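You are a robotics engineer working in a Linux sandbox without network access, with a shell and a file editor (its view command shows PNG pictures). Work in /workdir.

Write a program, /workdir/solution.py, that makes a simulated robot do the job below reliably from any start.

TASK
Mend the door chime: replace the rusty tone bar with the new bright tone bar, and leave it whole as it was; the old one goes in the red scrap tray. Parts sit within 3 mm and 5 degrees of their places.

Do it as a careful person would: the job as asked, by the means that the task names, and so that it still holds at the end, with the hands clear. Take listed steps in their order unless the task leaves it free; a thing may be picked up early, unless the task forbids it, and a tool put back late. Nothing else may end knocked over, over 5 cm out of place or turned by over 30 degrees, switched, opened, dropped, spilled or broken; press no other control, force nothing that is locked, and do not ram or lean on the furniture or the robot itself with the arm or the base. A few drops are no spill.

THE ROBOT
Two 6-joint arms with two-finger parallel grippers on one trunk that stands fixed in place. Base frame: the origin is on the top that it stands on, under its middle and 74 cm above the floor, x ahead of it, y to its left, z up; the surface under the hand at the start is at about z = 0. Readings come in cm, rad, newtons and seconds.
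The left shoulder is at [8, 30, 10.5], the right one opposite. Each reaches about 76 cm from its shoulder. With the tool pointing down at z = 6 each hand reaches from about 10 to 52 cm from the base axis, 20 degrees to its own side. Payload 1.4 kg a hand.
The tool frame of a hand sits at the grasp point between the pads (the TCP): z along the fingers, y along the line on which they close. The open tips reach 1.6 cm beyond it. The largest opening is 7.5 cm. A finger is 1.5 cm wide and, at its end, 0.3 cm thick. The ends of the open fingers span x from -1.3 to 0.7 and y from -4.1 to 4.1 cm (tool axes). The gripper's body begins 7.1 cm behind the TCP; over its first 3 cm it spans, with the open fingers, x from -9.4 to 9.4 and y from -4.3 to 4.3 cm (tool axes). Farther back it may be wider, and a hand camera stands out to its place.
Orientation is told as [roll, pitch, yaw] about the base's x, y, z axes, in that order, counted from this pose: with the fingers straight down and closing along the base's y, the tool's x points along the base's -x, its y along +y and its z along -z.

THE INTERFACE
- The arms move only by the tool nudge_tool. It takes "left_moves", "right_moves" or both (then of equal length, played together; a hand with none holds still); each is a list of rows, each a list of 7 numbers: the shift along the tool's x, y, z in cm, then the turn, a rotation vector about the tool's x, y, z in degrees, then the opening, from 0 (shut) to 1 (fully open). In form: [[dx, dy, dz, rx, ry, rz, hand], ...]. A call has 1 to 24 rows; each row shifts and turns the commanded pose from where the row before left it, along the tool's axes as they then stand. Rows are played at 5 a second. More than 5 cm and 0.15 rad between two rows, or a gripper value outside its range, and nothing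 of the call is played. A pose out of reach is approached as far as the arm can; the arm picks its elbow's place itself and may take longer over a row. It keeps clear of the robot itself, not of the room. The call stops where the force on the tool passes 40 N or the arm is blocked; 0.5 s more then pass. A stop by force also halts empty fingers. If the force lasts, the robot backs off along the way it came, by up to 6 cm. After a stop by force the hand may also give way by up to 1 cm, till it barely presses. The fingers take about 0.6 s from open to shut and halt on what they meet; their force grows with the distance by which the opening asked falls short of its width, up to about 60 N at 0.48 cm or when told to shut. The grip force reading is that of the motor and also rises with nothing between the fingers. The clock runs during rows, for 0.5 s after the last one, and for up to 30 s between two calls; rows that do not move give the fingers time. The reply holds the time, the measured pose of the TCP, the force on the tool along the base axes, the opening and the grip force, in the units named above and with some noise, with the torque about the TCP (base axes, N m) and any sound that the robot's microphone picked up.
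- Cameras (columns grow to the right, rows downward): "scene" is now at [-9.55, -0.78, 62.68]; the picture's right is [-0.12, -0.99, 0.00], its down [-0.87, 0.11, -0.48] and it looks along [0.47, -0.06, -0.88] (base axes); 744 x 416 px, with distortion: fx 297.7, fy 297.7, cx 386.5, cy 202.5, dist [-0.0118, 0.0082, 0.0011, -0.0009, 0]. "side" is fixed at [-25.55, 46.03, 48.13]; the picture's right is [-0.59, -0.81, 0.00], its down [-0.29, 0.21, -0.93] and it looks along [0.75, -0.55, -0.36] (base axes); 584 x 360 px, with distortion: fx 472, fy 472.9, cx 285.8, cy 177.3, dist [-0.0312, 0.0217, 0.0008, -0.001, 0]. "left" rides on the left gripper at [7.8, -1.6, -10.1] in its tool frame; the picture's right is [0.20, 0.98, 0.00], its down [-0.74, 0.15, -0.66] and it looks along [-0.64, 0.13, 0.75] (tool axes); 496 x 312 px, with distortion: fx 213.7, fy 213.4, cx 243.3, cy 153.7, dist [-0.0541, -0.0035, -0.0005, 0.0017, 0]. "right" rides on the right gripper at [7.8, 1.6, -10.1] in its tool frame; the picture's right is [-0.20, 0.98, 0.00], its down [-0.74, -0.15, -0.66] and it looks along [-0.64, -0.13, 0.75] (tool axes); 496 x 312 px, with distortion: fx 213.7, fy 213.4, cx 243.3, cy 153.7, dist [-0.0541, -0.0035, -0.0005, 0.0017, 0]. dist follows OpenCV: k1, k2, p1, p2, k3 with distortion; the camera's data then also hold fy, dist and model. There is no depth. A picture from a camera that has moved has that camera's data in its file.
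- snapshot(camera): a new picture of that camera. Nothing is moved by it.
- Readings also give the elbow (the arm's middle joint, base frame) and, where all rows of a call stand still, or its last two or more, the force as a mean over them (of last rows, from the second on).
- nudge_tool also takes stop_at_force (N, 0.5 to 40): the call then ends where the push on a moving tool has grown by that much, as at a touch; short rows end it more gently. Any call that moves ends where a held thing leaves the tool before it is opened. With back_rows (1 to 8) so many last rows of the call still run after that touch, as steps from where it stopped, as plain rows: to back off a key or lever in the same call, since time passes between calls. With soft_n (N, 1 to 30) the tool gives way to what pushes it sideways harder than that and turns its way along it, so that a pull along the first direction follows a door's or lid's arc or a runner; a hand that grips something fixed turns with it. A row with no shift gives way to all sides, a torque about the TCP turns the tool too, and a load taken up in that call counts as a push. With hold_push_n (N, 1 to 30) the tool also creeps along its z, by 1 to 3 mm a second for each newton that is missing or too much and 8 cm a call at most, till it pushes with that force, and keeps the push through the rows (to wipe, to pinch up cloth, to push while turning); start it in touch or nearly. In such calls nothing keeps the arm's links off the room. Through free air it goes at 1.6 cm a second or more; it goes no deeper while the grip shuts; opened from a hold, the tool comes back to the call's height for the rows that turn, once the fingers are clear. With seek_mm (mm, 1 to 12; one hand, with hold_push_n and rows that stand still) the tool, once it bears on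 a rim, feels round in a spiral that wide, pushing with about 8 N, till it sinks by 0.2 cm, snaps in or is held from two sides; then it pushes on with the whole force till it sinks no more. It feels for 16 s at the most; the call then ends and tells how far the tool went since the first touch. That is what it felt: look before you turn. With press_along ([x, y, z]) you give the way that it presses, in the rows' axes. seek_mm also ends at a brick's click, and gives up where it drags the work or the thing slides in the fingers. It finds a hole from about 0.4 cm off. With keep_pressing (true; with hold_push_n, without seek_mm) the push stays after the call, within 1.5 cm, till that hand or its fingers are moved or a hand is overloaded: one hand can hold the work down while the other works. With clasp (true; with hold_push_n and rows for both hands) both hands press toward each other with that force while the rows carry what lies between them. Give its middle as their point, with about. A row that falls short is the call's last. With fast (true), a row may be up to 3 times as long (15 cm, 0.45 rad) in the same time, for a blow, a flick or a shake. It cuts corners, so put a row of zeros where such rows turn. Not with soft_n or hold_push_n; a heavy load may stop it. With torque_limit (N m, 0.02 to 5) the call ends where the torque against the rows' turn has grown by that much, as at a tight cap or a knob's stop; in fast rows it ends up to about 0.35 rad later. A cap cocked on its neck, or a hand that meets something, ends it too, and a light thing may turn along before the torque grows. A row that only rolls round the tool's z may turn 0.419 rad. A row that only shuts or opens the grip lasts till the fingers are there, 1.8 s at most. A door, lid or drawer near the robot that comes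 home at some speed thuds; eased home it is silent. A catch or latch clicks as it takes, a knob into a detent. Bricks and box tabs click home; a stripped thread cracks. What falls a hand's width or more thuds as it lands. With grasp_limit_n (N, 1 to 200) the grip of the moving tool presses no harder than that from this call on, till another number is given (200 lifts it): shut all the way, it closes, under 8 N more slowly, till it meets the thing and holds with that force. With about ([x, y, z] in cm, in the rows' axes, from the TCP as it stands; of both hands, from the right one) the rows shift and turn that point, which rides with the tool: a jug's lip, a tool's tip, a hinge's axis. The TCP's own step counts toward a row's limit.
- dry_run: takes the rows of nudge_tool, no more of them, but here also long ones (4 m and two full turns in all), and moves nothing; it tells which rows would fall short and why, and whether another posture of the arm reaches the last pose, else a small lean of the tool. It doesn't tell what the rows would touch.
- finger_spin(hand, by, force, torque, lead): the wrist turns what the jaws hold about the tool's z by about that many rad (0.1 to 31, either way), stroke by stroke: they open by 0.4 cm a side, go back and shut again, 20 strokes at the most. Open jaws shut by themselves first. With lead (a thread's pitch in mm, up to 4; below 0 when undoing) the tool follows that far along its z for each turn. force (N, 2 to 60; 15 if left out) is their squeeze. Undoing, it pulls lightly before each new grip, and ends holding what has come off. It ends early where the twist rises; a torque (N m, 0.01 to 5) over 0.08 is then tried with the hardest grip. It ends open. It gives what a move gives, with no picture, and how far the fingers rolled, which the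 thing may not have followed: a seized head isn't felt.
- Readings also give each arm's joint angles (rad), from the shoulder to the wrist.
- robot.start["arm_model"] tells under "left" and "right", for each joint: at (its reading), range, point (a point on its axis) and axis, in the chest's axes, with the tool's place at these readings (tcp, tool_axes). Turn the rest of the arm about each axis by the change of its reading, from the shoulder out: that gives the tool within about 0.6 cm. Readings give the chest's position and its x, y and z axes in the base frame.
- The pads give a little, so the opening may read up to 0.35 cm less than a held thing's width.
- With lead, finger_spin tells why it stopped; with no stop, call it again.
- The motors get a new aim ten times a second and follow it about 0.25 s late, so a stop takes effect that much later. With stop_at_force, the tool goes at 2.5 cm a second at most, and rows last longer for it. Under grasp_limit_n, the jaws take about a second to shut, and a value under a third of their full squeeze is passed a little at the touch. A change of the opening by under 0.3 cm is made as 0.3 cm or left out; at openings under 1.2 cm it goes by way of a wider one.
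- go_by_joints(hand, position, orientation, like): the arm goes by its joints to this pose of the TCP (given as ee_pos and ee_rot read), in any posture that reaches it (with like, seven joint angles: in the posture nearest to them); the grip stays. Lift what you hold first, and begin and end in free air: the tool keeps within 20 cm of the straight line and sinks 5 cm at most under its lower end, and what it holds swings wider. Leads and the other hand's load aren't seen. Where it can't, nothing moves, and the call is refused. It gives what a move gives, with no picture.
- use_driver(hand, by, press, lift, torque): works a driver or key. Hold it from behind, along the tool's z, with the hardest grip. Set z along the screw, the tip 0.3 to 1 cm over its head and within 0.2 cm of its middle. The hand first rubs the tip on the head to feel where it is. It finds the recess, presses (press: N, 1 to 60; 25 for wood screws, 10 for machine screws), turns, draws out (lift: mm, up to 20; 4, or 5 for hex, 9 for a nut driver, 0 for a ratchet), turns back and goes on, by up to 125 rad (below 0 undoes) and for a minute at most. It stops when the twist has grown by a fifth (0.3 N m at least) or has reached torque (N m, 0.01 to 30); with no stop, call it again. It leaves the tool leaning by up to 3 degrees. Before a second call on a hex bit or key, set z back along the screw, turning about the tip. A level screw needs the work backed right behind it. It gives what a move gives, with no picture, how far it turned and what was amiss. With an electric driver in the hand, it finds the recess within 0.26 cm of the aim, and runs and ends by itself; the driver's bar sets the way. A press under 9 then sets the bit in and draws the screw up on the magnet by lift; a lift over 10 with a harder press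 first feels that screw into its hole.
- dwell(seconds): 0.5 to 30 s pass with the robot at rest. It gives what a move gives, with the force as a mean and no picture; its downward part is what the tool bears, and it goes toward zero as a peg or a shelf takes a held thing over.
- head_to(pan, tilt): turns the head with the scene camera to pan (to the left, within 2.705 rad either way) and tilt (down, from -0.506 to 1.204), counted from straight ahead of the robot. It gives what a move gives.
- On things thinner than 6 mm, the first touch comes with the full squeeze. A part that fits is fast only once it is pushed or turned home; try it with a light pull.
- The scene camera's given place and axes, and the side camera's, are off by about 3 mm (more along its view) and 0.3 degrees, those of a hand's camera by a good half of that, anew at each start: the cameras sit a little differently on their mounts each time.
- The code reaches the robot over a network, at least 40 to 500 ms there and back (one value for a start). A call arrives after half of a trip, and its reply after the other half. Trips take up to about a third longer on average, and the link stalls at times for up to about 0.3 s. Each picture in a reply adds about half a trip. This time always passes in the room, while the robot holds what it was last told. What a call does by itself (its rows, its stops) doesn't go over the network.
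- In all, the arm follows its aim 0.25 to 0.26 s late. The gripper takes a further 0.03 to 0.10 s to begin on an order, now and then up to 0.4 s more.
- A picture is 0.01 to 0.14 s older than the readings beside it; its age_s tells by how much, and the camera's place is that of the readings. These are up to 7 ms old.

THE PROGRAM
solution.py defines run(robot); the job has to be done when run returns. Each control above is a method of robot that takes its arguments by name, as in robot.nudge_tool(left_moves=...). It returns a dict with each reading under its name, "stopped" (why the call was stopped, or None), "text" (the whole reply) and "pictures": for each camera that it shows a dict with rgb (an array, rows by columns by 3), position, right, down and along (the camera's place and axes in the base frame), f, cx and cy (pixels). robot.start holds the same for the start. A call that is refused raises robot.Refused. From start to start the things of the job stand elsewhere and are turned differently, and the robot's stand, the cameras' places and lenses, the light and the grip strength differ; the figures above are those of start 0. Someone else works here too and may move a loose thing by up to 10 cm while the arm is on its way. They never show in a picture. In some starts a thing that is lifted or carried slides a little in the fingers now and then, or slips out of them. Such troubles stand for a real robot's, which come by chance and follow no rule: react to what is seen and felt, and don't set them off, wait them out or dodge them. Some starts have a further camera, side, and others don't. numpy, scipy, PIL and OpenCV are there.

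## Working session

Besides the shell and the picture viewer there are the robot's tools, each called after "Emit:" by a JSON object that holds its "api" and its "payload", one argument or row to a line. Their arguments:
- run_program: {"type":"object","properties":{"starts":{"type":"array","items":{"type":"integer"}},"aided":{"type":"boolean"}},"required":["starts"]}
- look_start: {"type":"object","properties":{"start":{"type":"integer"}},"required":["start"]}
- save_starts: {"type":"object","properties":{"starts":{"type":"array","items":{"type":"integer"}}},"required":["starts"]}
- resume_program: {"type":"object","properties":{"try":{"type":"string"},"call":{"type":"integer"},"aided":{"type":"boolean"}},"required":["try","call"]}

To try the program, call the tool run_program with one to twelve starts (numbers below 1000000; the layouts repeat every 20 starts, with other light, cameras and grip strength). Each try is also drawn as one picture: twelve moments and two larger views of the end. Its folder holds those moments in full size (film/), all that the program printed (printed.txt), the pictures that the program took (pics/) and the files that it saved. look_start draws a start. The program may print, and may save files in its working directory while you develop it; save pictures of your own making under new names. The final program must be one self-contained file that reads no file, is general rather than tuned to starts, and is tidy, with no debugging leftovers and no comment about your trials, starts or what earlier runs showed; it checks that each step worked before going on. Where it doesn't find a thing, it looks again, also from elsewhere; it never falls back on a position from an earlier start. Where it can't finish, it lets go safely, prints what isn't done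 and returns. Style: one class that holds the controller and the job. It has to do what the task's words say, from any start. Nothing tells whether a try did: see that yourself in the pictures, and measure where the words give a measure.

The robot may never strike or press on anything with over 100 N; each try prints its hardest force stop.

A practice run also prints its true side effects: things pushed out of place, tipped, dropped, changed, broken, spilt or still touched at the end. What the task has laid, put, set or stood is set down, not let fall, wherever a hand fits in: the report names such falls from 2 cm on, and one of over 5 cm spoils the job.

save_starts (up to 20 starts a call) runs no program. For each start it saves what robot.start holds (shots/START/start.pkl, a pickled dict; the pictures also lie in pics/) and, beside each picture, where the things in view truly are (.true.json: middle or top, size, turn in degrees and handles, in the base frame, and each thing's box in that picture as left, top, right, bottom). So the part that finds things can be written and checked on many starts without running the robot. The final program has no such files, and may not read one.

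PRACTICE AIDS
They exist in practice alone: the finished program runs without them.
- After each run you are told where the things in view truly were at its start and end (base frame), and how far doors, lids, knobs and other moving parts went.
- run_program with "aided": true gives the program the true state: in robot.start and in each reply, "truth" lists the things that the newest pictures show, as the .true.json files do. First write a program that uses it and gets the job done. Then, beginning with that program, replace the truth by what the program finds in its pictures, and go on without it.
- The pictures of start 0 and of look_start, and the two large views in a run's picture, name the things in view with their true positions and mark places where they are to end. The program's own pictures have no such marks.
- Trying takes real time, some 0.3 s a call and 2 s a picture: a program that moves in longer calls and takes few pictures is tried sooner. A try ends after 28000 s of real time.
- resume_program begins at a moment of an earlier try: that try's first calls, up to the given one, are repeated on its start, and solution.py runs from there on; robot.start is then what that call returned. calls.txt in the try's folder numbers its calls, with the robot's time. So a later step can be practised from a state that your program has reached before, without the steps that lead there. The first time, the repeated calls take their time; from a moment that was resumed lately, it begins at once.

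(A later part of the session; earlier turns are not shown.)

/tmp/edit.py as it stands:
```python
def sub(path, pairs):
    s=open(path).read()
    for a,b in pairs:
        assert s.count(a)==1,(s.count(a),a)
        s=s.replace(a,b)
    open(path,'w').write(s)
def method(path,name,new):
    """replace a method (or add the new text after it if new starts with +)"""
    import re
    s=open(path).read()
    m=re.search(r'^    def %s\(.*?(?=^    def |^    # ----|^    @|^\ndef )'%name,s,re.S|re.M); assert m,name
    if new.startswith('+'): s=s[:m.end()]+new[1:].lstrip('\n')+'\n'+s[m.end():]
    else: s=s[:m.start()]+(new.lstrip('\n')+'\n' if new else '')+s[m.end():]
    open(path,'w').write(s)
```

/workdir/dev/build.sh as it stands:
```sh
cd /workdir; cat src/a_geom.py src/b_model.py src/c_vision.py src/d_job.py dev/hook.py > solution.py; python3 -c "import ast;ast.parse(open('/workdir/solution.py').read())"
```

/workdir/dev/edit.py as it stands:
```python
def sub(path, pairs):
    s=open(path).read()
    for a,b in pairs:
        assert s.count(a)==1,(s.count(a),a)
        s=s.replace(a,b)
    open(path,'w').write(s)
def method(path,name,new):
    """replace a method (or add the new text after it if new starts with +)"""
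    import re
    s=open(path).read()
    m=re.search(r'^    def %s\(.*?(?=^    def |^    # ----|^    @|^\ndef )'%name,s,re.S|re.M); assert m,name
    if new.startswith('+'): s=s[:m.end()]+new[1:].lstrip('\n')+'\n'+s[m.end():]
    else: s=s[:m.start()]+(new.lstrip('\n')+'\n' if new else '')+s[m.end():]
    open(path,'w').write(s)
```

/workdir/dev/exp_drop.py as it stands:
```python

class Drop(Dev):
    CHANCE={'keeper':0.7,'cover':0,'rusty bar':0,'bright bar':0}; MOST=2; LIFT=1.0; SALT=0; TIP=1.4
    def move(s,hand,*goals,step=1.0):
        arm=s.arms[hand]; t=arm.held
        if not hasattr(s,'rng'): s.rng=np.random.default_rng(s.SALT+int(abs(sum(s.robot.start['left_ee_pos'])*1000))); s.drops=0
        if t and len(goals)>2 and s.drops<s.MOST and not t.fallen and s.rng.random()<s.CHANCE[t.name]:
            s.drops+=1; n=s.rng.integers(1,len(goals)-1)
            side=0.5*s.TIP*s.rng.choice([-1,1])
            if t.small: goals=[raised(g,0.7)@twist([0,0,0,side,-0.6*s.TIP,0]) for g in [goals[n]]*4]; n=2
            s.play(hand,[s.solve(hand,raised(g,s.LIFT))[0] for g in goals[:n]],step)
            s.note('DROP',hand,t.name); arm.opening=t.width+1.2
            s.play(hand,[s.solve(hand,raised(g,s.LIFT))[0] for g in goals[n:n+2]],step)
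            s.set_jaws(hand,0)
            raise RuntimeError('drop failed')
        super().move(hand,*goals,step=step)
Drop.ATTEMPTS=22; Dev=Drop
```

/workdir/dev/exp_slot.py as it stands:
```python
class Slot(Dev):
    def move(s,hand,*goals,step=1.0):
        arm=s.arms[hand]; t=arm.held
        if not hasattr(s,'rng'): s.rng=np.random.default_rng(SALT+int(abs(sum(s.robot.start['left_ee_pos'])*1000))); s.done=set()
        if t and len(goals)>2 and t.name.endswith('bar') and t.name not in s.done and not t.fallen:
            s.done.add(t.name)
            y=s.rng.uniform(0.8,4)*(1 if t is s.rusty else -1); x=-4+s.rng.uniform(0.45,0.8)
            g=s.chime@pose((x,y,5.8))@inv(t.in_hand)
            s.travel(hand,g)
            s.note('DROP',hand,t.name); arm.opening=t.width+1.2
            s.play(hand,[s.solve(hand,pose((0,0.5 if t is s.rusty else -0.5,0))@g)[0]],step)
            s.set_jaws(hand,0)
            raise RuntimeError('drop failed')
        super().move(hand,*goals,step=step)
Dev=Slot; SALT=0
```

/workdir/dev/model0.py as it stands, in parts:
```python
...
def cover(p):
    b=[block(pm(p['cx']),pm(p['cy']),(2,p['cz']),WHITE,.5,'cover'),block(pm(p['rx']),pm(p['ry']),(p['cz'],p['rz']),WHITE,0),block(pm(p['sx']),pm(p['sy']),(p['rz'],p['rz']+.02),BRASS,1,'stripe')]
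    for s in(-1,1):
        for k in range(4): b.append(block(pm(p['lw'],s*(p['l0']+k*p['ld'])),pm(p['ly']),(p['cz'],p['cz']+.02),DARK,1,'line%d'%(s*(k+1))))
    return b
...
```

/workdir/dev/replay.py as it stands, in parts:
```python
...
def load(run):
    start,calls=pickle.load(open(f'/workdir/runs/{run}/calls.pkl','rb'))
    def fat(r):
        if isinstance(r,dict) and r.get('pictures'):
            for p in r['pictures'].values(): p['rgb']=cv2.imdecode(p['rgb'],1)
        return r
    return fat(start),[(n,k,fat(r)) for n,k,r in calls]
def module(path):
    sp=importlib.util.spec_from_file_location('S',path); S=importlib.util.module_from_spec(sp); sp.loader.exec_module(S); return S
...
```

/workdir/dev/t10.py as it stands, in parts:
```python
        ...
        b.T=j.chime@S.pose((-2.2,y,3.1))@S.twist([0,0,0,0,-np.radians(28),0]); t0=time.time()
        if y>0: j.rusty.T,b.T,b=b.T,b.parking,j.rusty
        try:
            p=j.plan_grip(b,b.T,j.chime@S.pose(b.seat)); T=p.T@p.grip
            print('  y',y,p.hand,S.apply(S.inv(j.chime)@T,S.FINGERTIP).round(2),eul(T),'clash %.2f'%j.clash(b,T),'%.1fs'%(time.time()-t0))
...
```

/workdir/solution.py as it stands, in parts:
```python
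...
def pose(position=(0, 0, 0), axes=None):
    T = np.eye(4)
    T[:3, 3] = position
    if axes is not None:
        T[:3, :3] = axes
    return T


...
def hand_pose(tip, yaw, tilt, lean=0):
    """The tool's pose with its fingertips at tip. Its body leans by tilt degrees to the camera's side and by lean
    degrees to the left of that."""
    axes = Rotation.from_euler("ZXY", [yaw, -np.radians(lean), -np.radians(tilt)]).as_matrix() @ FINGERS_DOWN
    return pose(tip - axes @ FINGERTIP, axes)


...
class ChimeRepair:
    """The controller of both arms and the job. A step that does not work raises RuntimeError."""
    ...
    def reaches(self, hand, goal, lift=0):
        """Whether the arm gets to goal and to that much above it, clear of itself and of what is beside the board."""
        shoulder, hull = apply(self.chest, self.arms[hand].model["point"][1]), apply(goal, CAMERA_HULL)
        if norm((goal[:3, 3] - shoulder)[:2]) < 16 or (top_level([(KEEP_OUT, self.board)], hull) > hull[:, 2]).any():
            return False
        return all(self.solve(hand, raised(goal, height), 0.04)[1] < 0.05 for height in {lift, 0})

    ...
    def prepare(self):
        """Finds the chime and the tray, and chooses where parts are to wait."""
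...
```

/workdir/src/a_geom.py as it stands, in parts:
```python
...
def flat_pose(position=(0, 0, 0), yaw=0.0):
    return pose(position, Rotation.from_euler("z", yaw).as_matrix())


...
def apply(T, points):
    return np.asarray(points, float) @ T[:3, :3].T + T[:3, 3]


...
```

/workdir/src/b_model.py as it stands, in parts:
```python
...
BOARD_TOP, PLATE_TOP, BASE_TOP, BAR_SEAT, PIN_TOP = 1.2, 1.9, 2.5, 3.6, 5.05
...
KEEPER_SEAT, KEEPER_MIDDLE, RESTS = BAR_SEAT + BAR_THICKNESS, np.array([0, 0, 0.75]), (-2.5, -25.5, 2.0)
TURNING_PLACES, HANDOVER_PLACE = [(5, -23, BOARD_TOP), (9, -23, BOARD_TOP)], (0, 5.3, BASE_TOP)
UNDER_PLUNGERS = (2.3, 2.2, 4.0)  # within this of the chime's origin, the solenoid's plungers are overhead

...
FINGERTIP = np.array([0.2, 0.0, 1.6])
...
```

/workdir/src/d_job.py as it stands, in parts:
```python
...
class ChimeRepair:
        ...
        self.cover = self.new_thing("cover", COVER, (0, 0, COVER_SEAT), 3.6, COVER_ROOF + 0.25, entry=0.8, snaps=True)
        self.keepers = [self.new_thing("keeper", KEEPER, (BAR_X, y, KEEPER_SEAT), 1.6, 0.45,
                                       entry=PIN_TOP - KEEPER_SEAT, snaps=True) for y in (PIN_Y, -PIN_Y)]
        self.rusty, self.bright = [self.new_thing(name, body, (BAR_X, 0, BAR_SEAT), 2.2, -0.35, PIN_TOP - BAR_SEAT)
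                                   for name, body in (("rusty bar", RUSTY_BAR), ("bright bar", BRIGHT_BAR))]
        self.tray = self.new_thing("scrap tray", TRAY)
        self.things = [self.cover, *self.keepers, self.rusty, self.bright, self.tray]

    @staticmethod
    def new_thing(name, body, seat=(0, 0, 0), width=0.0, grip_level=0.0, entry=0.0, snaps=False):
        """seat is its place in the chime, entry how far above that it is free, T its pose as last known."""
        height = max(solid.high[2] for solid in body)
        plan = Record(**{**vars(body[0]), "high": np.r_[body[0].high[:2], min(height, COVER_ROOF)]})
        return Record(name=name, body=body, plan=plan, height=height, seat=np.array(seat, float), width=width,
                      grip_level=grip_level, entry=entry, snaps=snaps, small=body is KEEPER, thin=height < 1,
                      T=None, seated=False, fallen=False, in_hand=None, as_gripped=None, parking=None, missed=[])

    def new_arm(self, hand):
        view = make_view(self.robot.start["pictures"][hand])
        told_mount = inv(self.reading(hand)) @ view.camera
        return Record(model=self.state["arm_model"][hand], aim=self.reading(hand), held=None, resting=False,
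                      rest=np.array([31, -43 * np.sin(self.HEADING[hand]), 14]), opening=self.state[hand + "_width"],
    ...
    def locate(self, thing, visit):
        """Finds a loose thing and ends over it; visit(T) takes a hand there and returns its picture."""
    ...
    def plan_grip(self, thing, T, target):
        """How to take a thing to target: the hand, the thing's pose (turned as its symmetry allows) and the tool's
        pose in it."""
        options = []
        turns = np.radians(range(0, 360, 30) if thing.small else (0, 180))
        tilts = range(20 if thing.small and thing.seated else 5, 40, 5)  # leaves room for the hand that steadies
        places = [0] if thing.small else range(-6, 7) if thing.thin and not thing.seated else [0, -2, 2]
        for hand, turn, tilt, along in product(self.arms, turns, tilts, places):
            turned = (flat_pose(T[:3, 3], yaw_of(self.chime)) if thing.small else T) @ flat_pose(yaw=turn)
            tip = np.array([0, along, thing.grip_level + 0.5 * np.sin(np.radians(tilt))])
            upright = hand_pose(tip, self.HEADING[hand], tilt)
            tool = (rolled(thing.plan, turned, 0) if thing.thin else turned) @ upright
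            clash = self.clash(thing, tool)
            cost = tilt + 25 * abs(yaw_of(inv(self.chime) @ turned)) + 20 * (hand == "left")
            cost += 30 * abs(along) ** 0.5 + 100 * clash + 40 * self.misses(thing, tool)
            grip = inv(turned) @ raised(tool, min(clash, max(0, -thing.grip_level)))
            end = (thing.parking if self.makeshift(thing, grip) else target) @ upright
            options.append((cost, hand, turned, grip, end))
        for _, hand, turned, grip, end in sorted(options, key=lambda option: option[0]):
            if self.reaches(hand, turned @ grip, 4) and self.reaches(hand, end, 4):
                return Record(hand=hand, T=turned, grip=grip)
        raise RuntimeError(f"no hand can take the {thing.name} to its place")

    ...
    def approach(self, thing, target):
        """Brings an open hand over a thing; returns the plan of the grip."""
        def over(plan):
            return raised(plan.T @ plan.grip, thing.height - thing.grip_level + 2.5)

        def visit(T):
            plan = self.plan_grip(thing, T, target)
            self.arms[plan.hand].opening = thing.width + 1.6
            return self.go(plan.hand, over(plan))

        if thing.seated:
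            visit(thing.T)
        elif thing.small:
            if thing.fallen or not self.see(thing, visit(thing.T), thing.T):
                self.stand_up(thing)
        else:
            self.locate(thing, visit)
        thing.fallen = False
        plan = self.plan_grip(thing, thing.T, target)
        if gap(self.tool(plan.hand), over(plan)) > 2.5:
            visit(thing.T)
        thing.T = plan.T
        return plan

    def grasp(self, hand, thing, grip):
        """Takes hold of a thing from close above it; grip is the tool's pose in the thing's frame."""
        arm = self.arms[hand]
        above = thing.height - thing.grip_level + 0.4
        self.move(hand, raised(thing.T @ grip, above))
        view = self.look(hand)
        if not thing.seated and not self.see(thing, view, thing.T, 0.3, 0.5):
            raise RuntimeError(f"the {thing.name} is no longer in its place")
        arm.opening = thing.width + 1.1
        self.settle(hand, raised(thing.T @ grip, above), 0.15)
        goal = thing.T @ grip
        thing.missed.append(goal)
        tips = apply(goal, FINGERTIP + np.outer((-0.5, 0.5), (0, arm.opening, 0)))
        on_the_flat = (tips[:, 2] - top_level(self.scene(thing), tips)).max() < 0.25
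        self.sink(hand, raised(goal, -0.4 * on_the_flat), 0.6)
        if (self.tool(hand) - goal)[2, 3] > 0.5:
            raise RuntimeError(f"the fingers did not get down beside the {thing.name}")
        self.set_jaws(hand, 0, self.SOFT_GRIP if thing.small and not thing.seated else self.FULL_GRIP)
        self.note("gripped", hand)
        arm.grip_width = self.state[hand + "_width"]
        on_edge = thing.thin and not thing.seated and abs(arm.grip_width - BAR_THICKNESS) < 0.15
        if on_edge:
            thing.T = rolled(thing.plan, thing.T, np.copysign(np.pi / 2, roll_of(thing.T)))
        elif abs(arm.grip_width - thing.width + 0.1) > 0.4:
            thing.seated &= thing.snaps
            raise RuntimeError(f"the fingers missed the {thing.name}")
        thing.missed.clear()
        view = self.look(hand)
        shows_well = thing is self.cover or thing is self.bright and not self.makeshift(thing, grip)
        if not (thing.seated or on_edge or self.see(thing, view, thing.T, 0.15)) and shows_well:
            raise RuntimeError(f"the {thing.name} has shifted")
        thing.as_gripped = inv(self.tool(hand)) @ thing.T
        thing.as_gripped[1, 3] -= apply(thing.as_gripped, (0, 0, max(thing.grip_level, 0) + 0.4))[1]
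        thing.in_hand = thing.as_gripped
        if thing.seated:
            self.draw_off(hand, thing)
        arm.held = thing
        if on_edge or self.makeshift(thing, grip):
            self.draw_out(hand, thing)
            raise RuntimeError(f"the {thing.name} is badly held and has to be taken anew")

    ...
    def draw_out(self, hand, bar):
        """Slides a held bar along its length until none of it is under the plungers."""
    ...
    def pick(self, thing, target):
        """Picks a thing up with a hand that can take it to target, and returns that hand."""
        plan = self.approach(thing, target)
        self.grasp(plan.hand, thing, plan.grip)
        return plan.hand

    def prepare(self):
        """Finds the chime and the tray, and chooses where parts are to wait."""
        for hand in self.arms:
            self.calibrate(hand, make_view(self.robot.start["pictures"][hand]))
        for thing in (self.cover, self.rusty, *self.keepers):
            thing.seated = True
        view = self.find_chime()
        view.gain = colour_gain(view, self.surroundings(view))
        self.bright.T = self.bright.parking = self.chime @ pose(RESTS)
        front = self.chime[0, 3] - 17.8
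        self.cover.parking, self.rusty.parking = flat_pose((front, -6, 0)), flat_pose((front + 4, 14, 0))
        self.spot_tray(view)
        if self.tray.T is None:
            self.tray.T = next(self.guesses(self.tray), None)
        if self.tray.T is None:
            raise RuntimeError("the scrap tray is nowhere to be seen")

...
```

View /workdir/start0/pics/000_scene.png

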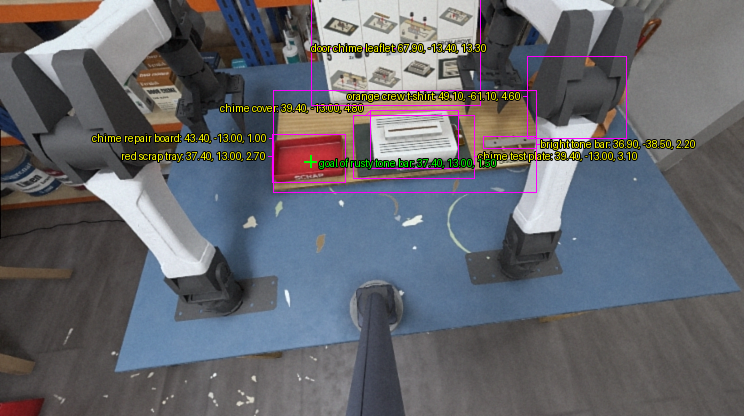

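```bash
cd /workdir; sh dev/build.sh; cat > dev/t11.py <<'E'
import sys,pickle,time; sys.path.insert(0,'/workdir/dev')
from replay import *
S=module('/workdir/solution.py')
class R:
    class Refused(Exception): pass
for n in (0,1,3,2,8,12):
    r=R(); r.start=pickle.load(open(f'shots/{n}/start.pkl','rb')); j=S.ChimeRepair(r); j.prepare()
    print(n,np.round(j.chime[:2,3],1))
    for pl in ((3,-22,1.2),(6,-22,1.2),(7,22,1.2),(11,0,1.2),(11,10,1.2),(11,-10,1.2),(-13.5,-14,0),(-13.5,25,0)):
        P=j.board@S.pose(pl); s=''
        for hand in j.arms:
            s+='  '+hand[0]+' '
            for along in (-6,-4,0,4,6):
                s+=next((str(t) for t in (5,10,15,20,25,30,35) if j.reaches(hand,P@S.hand_pose(np.array([0,along,0]),j.HEADING[hand],t),4)),'-').rjust(3)
        print('   ',str(pl).ljust(18),s)
E
python dev/t11.py
```

```text
0 [ 39.6 -13. ]
    (3, -22, 1.2)        r   5  5  5  5  5  l   -  -  -  -  -
    (6, -22, 1.2)        r   5  5  5  5  5  l   -  -  -  -  -
    (7, 22, 1.2)         r  25 25 35  -  -  l  15 10  5  5  5
    (11, 0, 1.2)         r   5  5 10 15 20  l   -  -  -  -  -
    (11, 10, 1.2)        r  15 20 25 30 35  l   -  - 35 30 25
    (11, -10, 1.2)       r   5  5  5  5  5  l   -  -  -  -  -
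    (-13.5, -14, 0)      r   5  5  5  5  5  l   -  - 35 30 25
    (-13.5, 25, 0)       r   5  5  5 15 20  l   5  5  5  5  5
1 [ 34.8 -12.9]
    (3, -22, 1.2)        r   5  5  5  5  5  l   -  -  -  -  -
    (6, -22, 1.2)        r   5  5  5  5  5  l   -  -  -  -  -
    (7, 22, 1.2)         r  10 15 25 30 35  l   5  5  5  5  5
    (11, 0, 1.2)         r   5  5  5  5  5  l   -  -  - 30 30
    (11, 10, 1.2)        r   5  5 10 15 20  l  30 30 20 15 10
    (11, -10, 1.2)       r   5  5  5  5  5  l   -  -  -  -  -
    (-13.5, -14, 0)      r   -  -  -  -  5  l   -  - 30 25 20
    (-13.5, 25, 0)       r   5  5  5 10 15  l   5  5  5  5  5
3 [ 39.4 -12.8]
    (3, -22, 1.2)        r   5  5  5  5  5  l   -  -  -  -  -
    (6, -22, 1.2)        r   5  5  5  5  5  l   -  -  -  -  -
    (7, 22, 1.2)         r  25 25 35  -  -  l  10 10  5  5  5
    (11, 0, 1.2)         r   5  5 10 15 20  l   -  -  -  -  -
    (11, 10, 1.2)        r  15 20 25 30 35  l   -  - 35 25 25
    (11, -10, 1.2)       r   5  5  5  5  5  l   -  -  -  -  -
    (-13.5, -14, 0)      r   5  5  5  5  5  l   -  - 35 30 25
    (-13.5, 25, 0)       r   5  5  5 15 20  l   5  5  5  5  5
2 [ 34.3 -17.9]
    (3, -22, 1.2)        r   5  5  5  5  5  l   -  -  -  -  -
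    (6, -22, 1.2)        r   5  5  5  5  5  l   -  -  -  -  -
    (7, 22, 1.2)         r   5  5 15 20 25  l  10  5  5  5  5
    (11, 0, 1.2)         r   5  5  5  5  5  l   -  -  -  - 35
    (11, 10, 1.2)        r   5  5  5 10 10  l   - 35 30 20 15
    (11, -10, 1.2)       r   5  5  5  5  5  l   -  -  -  -  -
    (-13.5, -14, 0)      r   -  -  -  -  -  l   -  -  - 35 30
    (-13.5, 25, 0)       r   5  5  5  5  5  l   5  5  5  5  5
8 [39.9 -3.1]
    (3, -22, 1.2)        r   5  5  5  5  5  l   -  -  -  -  -
    (6, -22, 1.2)        r   5  5  5  5  5  l   -  -  -  -  -
    (7, 22, 1.2)         r   -  -  -  -  -  l   5  5  5  5  5
    (11, 0, 1.2)         r  15 20 25 30 35  l   -  - 35 30 25
    (11, 10, 1.2)        r  30 35  -  -  -  l  30 25 20 15 10
    (11, -10, 1.2)       r   5  5 10 15 20  l   -  -  -  -  -
    (-13.5, -14, 0)      r   5  5  5  5  5  l  30 25 15 10  5
    (-13.5, 25, 0)       r  15 20 25 35  -  l   5  5  5  5  5
12 [38.9 -8. ]
    (3, -22, 1.2)        r   5  5  5  5  5  l   -  -  -  -  -
    (6, -22, 1.2)        r   5  5  5  5  5  l   -  -  -  -  -
    (7, 22, 1.2)         r  30 35  -  -  -  l   5  5  5  5  5
    (11, 0, 1.2)         r   5 10 15 20 25  l   -  -  - 35 30
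    (11, 10, 1.2)        r  20 25 30  -  -  l  35 30 25 20 15
    (11, -10, 1.2)       r   5  5  5  5 10  l   -  -  -  -  -
    (-13.5, -14, 0)      r   5  5  5  5  5  l  35 35 25 15 15
    (-13.5, 25, 0)       r   5 10 15 25 30  l   5  5  5  5  5
```

```bash
cd /workdir; cp -r src src_v3; cat > /tmp/e.py <<'E'
import sys; sys.path.insert(0,'/workdir/dev')
from edit import *
sub('src/b_model.py',[('''UNDER_PLUNGERS =''','''BAR_PLACES = {"right": (4, -22, BOARD_TOP), "left": (7, 22, BOARD_TOP)}  # where each hand can set a bar down
UNDER_PLUNGERS =''')])
p='src/d_job.py'
sub(p,[('''    @staticmethod
    def makeshift(thing, grip):
        """Whether that grip has a bar by an end or askew, so that it has to be set down and taken anew."""
        return thing.thin and (abs(apply(grip, FINGERTIP)[1]) > 3.5 or abs(grip[2, 1]) > 0.15)

''',''),
('''        """How to take a thing to target: the hand, the thing's pose (turned as its symmetry allows) and the tool's
        pose in it."""
        options = []
''','''        """How to take a thing to target: the hand, the thing's pose (turned as its symmetry allows), the tool's pose
        in it, and where to set it down if need be. The way is not direct for a bar that is taken by an end or askew,
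        or that has to change hands."""
        options, between_hands = [], self.board @ pose((11, -self.board[1, 3], BOARD_TOP))
'''),
('''            end = (thing.parking if self.makeshift(thing, grip) else target) @ upright
            options.append((cost, hand, turned, grip, end))
        for _, hand, turned, grip, end in sorted(options, key=lambda option: option[0]):
            if self.reaches(hand, turned @ grip, 4) and self.reaches(hand, end, 4):
                return Record(hand=hand, T=turned, grip=grip)
''','''            plan = dict(hand=hand, T=turned, grip=grip, upright=upright)
            if thing.thin:
                aside, fair = self.board @ pose(BAR_PLACES[hand]), abs(along) <= 3 and abs(grip[2, 1]) < 0.15
                options += [(cost + 30 * (not fair), Record(**plan, parking=aside, direct=fair)),
                            (cost + 100, Record(**plan, parking=between_hands, direct=False))]
            else:
                options += [(cost, Record(**plan, parking=thing.parking, direct=True))]
        for _, plan in sorted(options, key=lambda option: option[0]):
            end = (target if plan.direct else plan.parking) @ plan.upright
            if self.reaches(plan.hand, plan.T @ plan.grip, 4) and self.reaches(plan.hand, end, 4):
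                return plan
'''),
('''        thing.T = plan.T
        return plan
''','''        thing.T, thing.parking = plan.T, plan.parking
        return plan
'''),
('''    def grasp(self, hand, thing, grip):''','''    def grasp(self, hand, thing, grip, direct=True):'''),
('''        above = thing.height - thing.grip_level + 0.4
''','''        above = thing.height - thing.grip_level + 0.4
        thing.missed.append(thing.T @ grip)
'''),
('''        thing.missed.append(goal)
''',''),
('''thing is self.bright and not self.makeshift(thing, grip)''','''thing is self.bright and direct'''),
('''        if on_edge or self.makeshift(thing, grip):
            self.draw_out(hand, thing)
            raise RuntimeError(f"the {thing.name} is badly held and has to be taken anew")''','''        if on_edge or not direct:
            self.draw_out(hand, thing)
            raise RuntimeError(f"the {thing.name} has to be set down and taken anew")'''),
('''        self.grasp(plan.hand, thing, plan.grip)
        return plan.hand''','''        self.grasp(plan.hand, thing, plan.grip, plan.direct)
        return plan.hand'''),
('''        self.grasp(plan.hand, thing, plan.grip)
        self.locate(''','''        self.grasp(plan.hand, thing, plan.grip, plan.direct)
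        self.locate('''),
('''        self.bright.T = self.bright.parking = self.chime @ pose(RESTS)
        front = self.chime[0, 3] - 17.8
        self.cover.parking, self.rusty.parking = flat_pose((front, -6, 0)), flat_pose((front + 4, 14, 0))
''','''        self.bright.T = self.chime @ pose(RESTS)
        self.cover.parking = flat_pose((min(self.chime[0, 3] - 17.8, 17), -6, 0))
'''),
])
E
python /tmp/e.py; sh dev/build.sh; sed -i 's/j.rusty.T,b.T,b=b.T,b.parking,j.rusty/j.rusty.T,b.T,b=b.T,j.chime@S.pose(S.RESTS),j.rusty/; s/j.plan_grip(b,b.T,j.chime@S.pose(b.seat)); T/j.plan_grip(b,b.T,j.chime@S.pose(b.seat) if b is j.bright else j.tray.T); T/; s/print(.  y.,y,p.hand,/print("  y",y,p.hand,p.direct,S.apply(S.inv(j.chime),p.parking[:3,3]).round(),/' dev/t10.py; (python dev/t3.py > /tmp/t3.txt 2>&1 &  python dev/t10.py; wait); cat /tmp/t3.txt
```

```text
0 [ 39.6 -13. ]
  y -4 right False [  4. -22.   1.] [-2.2  -7.    2.54] [90.  0.  5.] clash 0.00 0.5s
  y -2.5 right False [  4. -22.   1.] [-2.2  -6.5   2.54] [90.  0.  5.] clash 0.00 0.5s
  y -1 right False [  4. -22.   1.] [-2.2  -7.    2.54] [90.  0.  5.] clash 0.00 0.5s
  y 0 right False [  4. -22.   1.] [-2.2   6.    2.54] [90.  0.  5.] clash 0.00 0.5s
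  y 1.5 right False [  4. -22.   1.] [-2.2   5.5   2.54] [90.  0.  5.] clash 0.00 0.5s
  y 3 right False [  4. -22.   1.] [-2.2   6.    2.54] [90.  0.  5.] clash 0.00 0.5s
  y 4.5 right False [  4. -22.   1.] [-2.2   5.5   2.54] [90.  0.  5.] clash 0.00 0.5s
2 [ 34.3 -17.9]
  y -4 right False [  4. -22.   1.] [-2.2  -7.    2.54] [90.  0.  5.] clash 0.00 0.5s
  y -2.5 right False [  4. -22.   1.] [-2.2  -6.5   2.54] [90.  0.  5.] clash 0.00 0.5s
  y -1 right False [  4. -22.   1.] [-2.2  -7.    2.54] [90.  0.  5.] clash 0.00 0.5s
  y 0 right False [  4. -22.   1.] [-2.2   6.    2.54] [90.  0.  5.] clash 0.00 0.5s
  y 1.5 right False [  4. -22.   1.] [-2.2   5.5   2.54] [90.  0.  5.] clash 0.00 0.5s
  y 3 right False [  4. -22.   1.] [-2.2   6.    2.54] [90.  0.  5.] clash 0.00 0.5s
  y 4.5 right False [  4. -22.   1.] [-2.2   5.5   2.54] [90.  0.  5.] clash 0.00 0.5s
8 [39.9 -3.1]
  y -4 right False [  4. -22.   1.] [-2.2  -7.    2.54] [90.  0.  5.] clash 0.00 0.5s
  y -2.5 right False [  4. -22.   1.] [-2.2  -6.5   2.54] [90.  0.  5.] clash 0.00 0.5s
  y -1 right False [  4. -22.   1.] [-2.2  -7.    2.54] [90.  0.  5.] clash 0.00 0.5s
  y 0 right False [  4. -22.   1.] [-2.2   6.    2.54] [90.  0.  5.] clash 0.00 0.5s
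  y 1.5 right False [  4. -22.   1.] [-2.2   5.5   2.54] [90.  0.  5.] clash 0.00 0.8s
  y 3 right False [  4. -22.   1.] [-2.2   6.    2.54] [90.  0.  5.] clash 0.00 1.0s
  y 4.5 right False [  4. -22.   1.] [-2.2   5.5   2.54] [90.  0.  5.] clash 0.00 0.5s
12 [38.9 -8. ]
  y -4 right False [  4. -22.   1.] [-2.2  -7.    2.54] [90.  0.  5.] clash 0.00 0.5s
  y -2.5 right False [  4. -22.   1.] [-2.2  -6.5   2.54] [90.  0.  5.] clash 0.00 0.5s
  y -1 right False [  4. -22.   1.] [-2.2  -7.    2.54] [90.  0.  5.] clash 0.00 0.5s
  y 0 right False [  4. -22.   1.] [-2.2   6.    2.54] [90.  0.  5.] clash 0.00 0.5s
  y 1.5 right False [  4. -22.   1.] [-2.2   5.5   2.54] [90.  0.  5.] clash 0.00 0.5s
  y 3 right False [  4. -22.   1.] [-2.2   6.    2.54] [90.  0.  5.] clash 0.00 0.6s
  y 4.5 right False [  4. -22.   1.] [-2.2   5.5   2.54] [90.  0.  5.] clash 0.00 0.7s
0 [ 0.16 -0.04] [0.41 0.18 0.  ] 0.8 r5/0 r20/0 r20/0 r25/0 r5/0 1.0 [39.4, -13.0]
1 [0.45 0.07] [ 0.51  0.13 -0.  ] 0.8 r5/0 r20/0 r20/0 r15/0 r5/0 1.2 [34.4, -13.0]
2 [-0.11  0.14] [-0.1   0.16  0.  ] 0.8 r5/0 r20/0 r20/0 r5/0 r5/0 0.9 [34.4, -18.0]
3 [0.01 0.21] [-0.02  0.32  0.  ] 0.8 r5/0 r20/0 r20/0 r25/0 r5/0 1.1 [39.4, -13.0]
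4 [0.15 0.16] [0.51 0.42 0.  ] 0.9 r5/0 r20/0 r20/0 r15/0 r5/0 1.0 [34.4, -13.0]
5 [-0.66  0.1 ] [-0.51  0.16  0.  ] 0.9 r5/0 r20/0 r20/0 r15/0 r5/0 1.2 [34.4, -13.0]
6 [0.36 0.08] [0.53 0.18 0.  ] 1.1 r5/0 r20/0 r20/0 r15/0 r5/0 1.0 [34.4, -13.0]
7 [-0.23 -0.18] [-0.3  -0.18  0.  ] 1.0 r5/0 r20/0 r20/0 r5/0 r5/0 1.0 [34.4, -18.0]
8 [ 0.48 -0.12] [ 0.6   0.18 -0.  ] 0.8 r10/0 r20/0 r20/0 l5/0 r5/0 1.1 [39.4, -3.0]
9 [-0.29  0.03] [-0.29  0.02 -0.  ] 0.8 r5/0 r20/0 r20/0 r15/0 r5/0 1.0 [34.4, -13.0]
10 [0.29 0.31] [0.14 0.27 0.  ] 0.8 r5/0 r20/0 r20/0 r15/0 r5/0 1.0 [34.4, -13.0]
11 [0.69 0.17] [0.88 0.22 0.  ] 0.8 r5/0 r20/0 r20/0 r10/0 r5/0 1.0 [34.4, -18.0]
12 [-0.53  0.  ] [-0.42 -0.03  0.  ] 0.8 r5/0 r20/0 r20/0 r30/0 r5/0 1.1 [39.4, -8.0]
13 [-0.26 -0.49] [ 0.13 -0.27  0.  ] 0.8 r5/0 r20/0 r20/0 r15/0 r5/0 1.0 [34.4, -13.0]
14 [0.26 0.21] [0.33 0.26 0.  ] 0.8 r5/0 r20/0 r20/0 r35/0 r5/0 1.1 [39.4, -8.0]
15 [0.71 0.69] [0.67 0.74 0.  ] 0.8 r5/0 r20/0 r20/0 r20/0 r5/0 1.0 [34.4, -13.0]
16 [0.79 0.15] [1.02 0.25 0.  ] 0.8 r5/0 r20/0 r20/0 r15/0 r5/0 1.0 [34.4, -13.0]
17 [ 0.41 -0.04] [0.6  0.09 0.  ] 0.8 r5/0 r20/0 r20/0 r15/0 r5/0 1.0 [34.4, -13.0]
18 [0.06 0.15] [0.01 0.15 0.  ] 0.8 r5/0 r20/0 r20/0 r15/0 r5/0 1.0 [34.4, -13.0]
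19 [ 0.42 -0.32] [ 0.49 -0.31  0.  ] 0.8 r5/0 r20/0 r20/0 r15/0 r5/0 1.0 [34.4, -13.0]
```

```bash
cd /workdir; sh dev/build.sh; cat dev/exp_slot.py >> solution.py; echo "" >> solution.py; echo "Slot.ATTEMPTS=8" >> solution.py; tail -4 solution.py; cat dev/exp.sh; cat dev/hook.py | head -70
```

```text
        super().move(hand,*goals,step=step)
Dev=Slot; SALT=0

Slot.ATTEMPTS=8
# usage: exp.sh keeper cover rusty bright MOST SALT TIP
cd /workdir; sh dev/build.sh
sed -E "s/CHANCE=\{.*/CHANCE={'keeper':$1,'cover':$2,'rusty bar':$3,'bright bar':$4}; MOST=$5; LIFT=0.0; SALT=$6; TIP=${7:-0}/" dev/exp_drop.py >> solution.py


# ---- development hook
import pickle as _pickle, time as _time, traceback as _tb
class Tap:
    def __init__(s,robot):
        s._r=robot; s.start=robot.start; s.Refused=robot.Refused; s.calls=[]; s.lines=[]; s.n=0
    def __getattr__(s,name):
        def call(**kw):
            s.n+=1
            try: r=getattr(s._r,name)(**kw)
            except s.Refused as e:
                s.calls.append((name,kw,str(e))); s.lines.append('%3d REFUSED %s'%(s.n,e)); raise
            s.calls.append((name,kw,r))
            if r.get('stopped'): s.lines.append('%3d   STOP %s'%(s.n,r['stopped'][:130]))
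            if r.get('heard'): s.lines.append('%3d   HEARD %s'%(s.n,r['heard']))
            return r
        return call
def _f(a,n=2): return '['+' '.join('%.*f'%(n,x) for x in a)+']'
class Dev(ChimeRepair):
    keep=None
    def rel(s,T):
        x=untwist(inv(s.chime)@T); return _f(x[:3])+_f(np.degrees(x[3:]),1)
    def note(s,kind,*a):
        st=s.state
        if kind=='look':
            h,v,f=a; txt='%s sc %.2f sup %.0f x %s%s g %s'%(h,f.score,f.support,_f(f.x[:3]),_f(np.degrees(f.x[3:]),1),_f(v.gain,1))
            if s.keep is not None: s.keep[s.robot.n]=(v,[f])
        elif kind in('see','held'):
            t,v,f=a; txt='%s sc %.2f sup %.0f at %s x %s%s'%(t.name,f.score,f.support,s.rel(v.camera@f.T),_f(f.x[:3]),_f(np.degrees(f.x[3:]),1))
            if s.keep is not None: s.keep.setdefault(s.robot.n,(v,[]))[1].append(f)
        elif kind!='TURN' and a and isinstance(a[0],str) and a[0] in s.arms:
            h=a[0]; arm=s.arms[h]; T=s.tool(h)
            txt='%s tip %s lead %s F %s w %.2f'%(h[0],_f(apply(inv(s.chime)@T,FINGERTIP)),_f(arm.aim[:3,3]-s.reading(h)[:3,3]),_f(st[h+'_contact_force'],1),st[h+'_width'])
            if arm.held: txt+=' thing '+s.rel(T@arm.held.in_hand)
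            if len(a)>1 and isinstance(a[1],np.ndarray): txt+=' off '+_f(T[:3,3]-a[1])
            else: txt+=' '+' '.join(map(str,a[1:]))
        else: txt=' '.join(map(str,a))
        s.robot.lines.append('%3d %5.1f %s %s'%(s.robot.n,st['t'],kind,txt))
def run(robot):
    tap=Tap(robot)
    try: Dev(tap).run()
    except Exception: tap.lines.append(_tb.format_exc()); print('CRASH',_tb.format_exc()[-300:])
    finally:
        open('log.txt','w').write('\n'.join(tap.lines)+'\n')
        def slim(r):
            if isinstance(r,dict) and r.get('pictures'):
                r=dict(r); r['pictures']={c:{**p,'rgb':cv2.imencode('.png',p['rgb'])[1]} for c,p in r['pictures'].items()}
            return r
        _pickle.dump((slim(robot.start),[(n,k,slim(r)) for n,k,r in tap.calls]),open('calls.pkl','wb'))
```

Emit:
{"api": "run_program", "payload": {
  "starts": [21,28,23]
}}

```text
start 21: the program ran to its end; ended at 632 s after 362 calls; force stops 0; side effects: none; picture: runs/030_start21/film.png
truly, at the start (base frame, cm): bright tone bar middle [31.9, -38.5, 2.2], turned -90.0 degrees; chime cover middle [34.4, -13.0, 4.8], turned -90.0 degrees; red scrap tray top [32.4, 13.0, 1.5], turned -90.0 degrees; chime test plate middle [34.4, -13.0, 3.1], turned -90.0 degrees; chime repair board middle [38.4, -13.0, 1.0], turned -90.0 degrees; red scrap tray middle [32.4, 13.0, 2.7], turned -90.0 degrees; door chime leaflet middle [62.9, -10.8, 13.3], turned -92.0 degrees; orange crew t-shirt middle [44.1, -61.1, 4.6], its own corners (two of the hem, then the upper outer ends) [[48.4, -51.3, 0.2], [46.5, -54.5, 0.2], [40.1, -51.5, 3.1], [41.5, -51.6, 0.4]], the middle of its top edge [42.0, -67.0, 7.9], 12% lying open
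truly, at the end (base frame, cm): brass tone bar middle [38.4, -13.0, 3.8], turned -90.0 degrees; bright tone bar middle [32.1, -17.9, 3.7], turned -88.0 degrees; rubber keeper middle [38.4, -9.0, 4.7], turned -90.0 degrees; rubber keeper middle [38.4, -17.0, 4.7], turned -90.0 degrees; rubber keeper middle [34.6, -4.8, 3.4], turned -85.0 degrees; rubber keeper middle [28.0, -29.6, 2.0], turned -89.0 degrees; chime cover middle [16.1, -1.7, 2.8], turned -94.0 degrees; rusty tone bar middle [32.5, 13.1, 1.8], turned -90.0 degrees; red scrap tray top [32.4, 13.0, 1.5], turned -90.0 degrees; orange crew t-shirt middle [44.1, -61.1, 4.6], its own corners (two of the hem, then the upper outer ends) [[48.4, -51.3, 0.2], [46.5, -54.5, 0.2], [40.1, -51.5, 3.1], [41.5, -51.6, 0.4]], the middle of its top edge [42.0, -67.0, 7.9], 12% lying open; red scrap tray middle [32.4, 13.0, 2.7], turned -90.0 degrees; chime test plate middle [34.4, -13.0, 3.1], turned -90.0 degrees; chime repair board middle [38.4, -13.0, 1.0], turned -90.0 degrees
The rusty bar slipped out of the fingers.
The fingers did not get down beside the rusty bar.
The rusty bar has to be set down and taken anew.
The rusty bar is not where it was set down.
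The bright bar slipped out of the fingers.
The bright bar slipped out of the fingers.
The bright bar is nowhere to be seen.
The bright bar is nowhere to be seen.
The fingers did not get down beside the bright bar.
The left hand was stopped.
The right hand met something on its way.
The fingers missed the bright bar.
Not done: put the bright bar on, put a keeper on, put a keeper on, put the cover on.

start 28: the program ran to its end; ended at 394 s after 280 calls; force stops 0; side effects: none; picture: runs/030_start28/film.png
truly, at the start (base frame, cm): bright tone bar middle [36.9, -28.5, 2.2], turned -90.0 degrees; chime cover middle [39.4, -3.0, 4.8], turned -90.0 degrees; red scrap tray top [37.4, 23.0, 1.5], turned -90.0 degrees; red scrap tray middle [37.4, 23.0, 2.7], turned -90.0 degrees; orange crew t-shirt middle [49.1, -51.1, 4.6], its own corners (two of the hem, then the upper outer ends) [[53.4, -41.3, 0.2], [51.5, -44.5, 0.2], [45.1, -41.5, 3.1], [46.5, -41.6, 0.4]], the middle of its top edge [47.0, -57.0, 7.9], 12% lying open; chime test plate middle [39.4, -3.0, 3.1], turned -90.0 degrees; chime repair board middle [43.4, -3.0, 1.0], turned -90.0 degrees; door chime leaflet middle [67.7, -1.0, 13.3], turned -89.0 degrees
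truly, at the end (base frame, cm): brass tone bar middle [43.4, -3.0, 3.8], turned -90.0 degrees; bright tone bar middle [36.9, -28.5, 2.2], turned -90.0 degrees; rubber keeper middle [43.4, 1.0, 4.7], turned -90.0 degrees; rubber keeper middle [43.4, -7.0, 4.7], turned -90.0 degrees; rubber keeper middle [39.5, 5.0, 3.4], turned -93.0 degrees; rubber keeper middle [33.0, -19.7, 2.0], turned -89.0 degrees; chime cover middle [17.6, -5.9, 2.8], turned -90.0 degrees; rusty tone bar middle [43.5, -25.0, 1.4], turned -90.0 degrees; red scrap tray top [37.4, 23.0, 1.5], turned -90.0 degrees; orange crew t-shirt middle [49.1, -51.1, 4.6], its own corners (two of the hem, then the upper outer ends) [[53.4, -41.3, 0.2], [51.5, -44.5, 0.2], [45.1, -41.5, 3.1], [46.5, -41.6, 0.4]], the middle of its top edge [47.0, -57.0, 7.9], 12% lying open; red scrap tray middle [37.4, 23.0, 2.7], turned -90.0 degrees; chime test plate middle [39.4, -3.0, 3.1], turned -90.0 degrees; chime repair board middle [43.4, -3.0, 1.0], turned -90.0 degrees
The rusty bar slipped out of the fingers.
The rusty bar has to be set down and taken anew.
The rusty bar has to be set down and taken anew.
The rusty bar is no longer in its place.
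The rusty bar has to be set down and taken anew.
The rusty bar is no longer in its place.
The rusty bar is no longer in its place.
The rusty bar has to be set down and taken anew.
Not done: put the rusty bar in the tray, put the bright bar on, put a keeper on, put a keeper on, put the cover on.

start 23: the program ran to its end; ended at 478 s after 359 calls; force stops 0; side effects: none; picture: runs/030_start23/film.png
truly, at the start (base frame, cm): bright tone bar middle [36.9, -38.5, 2.2], turned -90.0 degrees; chime cover middle [39.4, -13.0, 4.8], turned -90.0 degrees; red scrap tray top [37.4, 13.0, 1.5], turned -90.0 degrees; chime test plate middle [39.4, -13.0, 3.1], turned -90.0 degrees; red scrap tray middle [37.4, 13.0, 2.7], turned -90.0 degrees; chime repair board middle [43.4, -13.0, 1.0], turned -90.0 degrees; door chime leaflet middle [68.6, -12.3, 13.3], turned -90.0 degrees; orange crew t-shirt middle [49.1, -61.1, 4.6], its own corners (two of the hem, then the upper outer ends) [[53.4, -51.3, 0.2], [51.5, -54.5, 0.2], [45.1, -51.5, 3.1], [46.5, -51.6, 0.4]], the middle of its top edge [47.0, -67.0, 7.9], 12% lying open
truly, at the end (base frame, cm): brass tone bar middle [43.4, -13.0, 3.8], turned -90.0 degrees; bright tone bar middle [35.4, -13.0, 3.8], turned -90.0 degrees; rubber keeper middle [43.4, -9.0, 4.7], turned -90.0 degrees; rubber keeper middle [43.4, -17.0, 4.7], turned -90.0 degrees; rubber keeper middle [35.4, -17.0, 4.7], turned -93.0 degrees; chime cover middle [39.4, -13.0, 4.8], turned -90.0 degrees; rusty tone bar middle [37.3, 13.0, 1.8], turned -90.0 degrees; red scrap tray top [37.4, 13.0, 1.5], turned -90.0 degrees; orange crew t-shirt middle [49.1, -61.1, 4.6], its own corners (two of the hem, then the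 upper outer ends) [[53.4, -51.3, 0.2], [51.5, -54.5, 0.2], [45.1, -51.5, 3.1], [46.5, -51.6, 0.4]], the middle of its top edge [47.0, -67.0, 7.9], 12% lying open; red scrap tray middle [37.4, 13.0, 2.7], turned -90.0 degrees; chime test plate middle [39.4, -13.0, 3.1], turned -90.0 degrees; chime repair board middle [43.4, -13.0, 1.0], turned -90.0 degrees
The rusty bar slipped out of the fingers.
The rusty bar has to be set down and taken anew.
The bright bar slipped out of the fingers.
The chime is mended.
```

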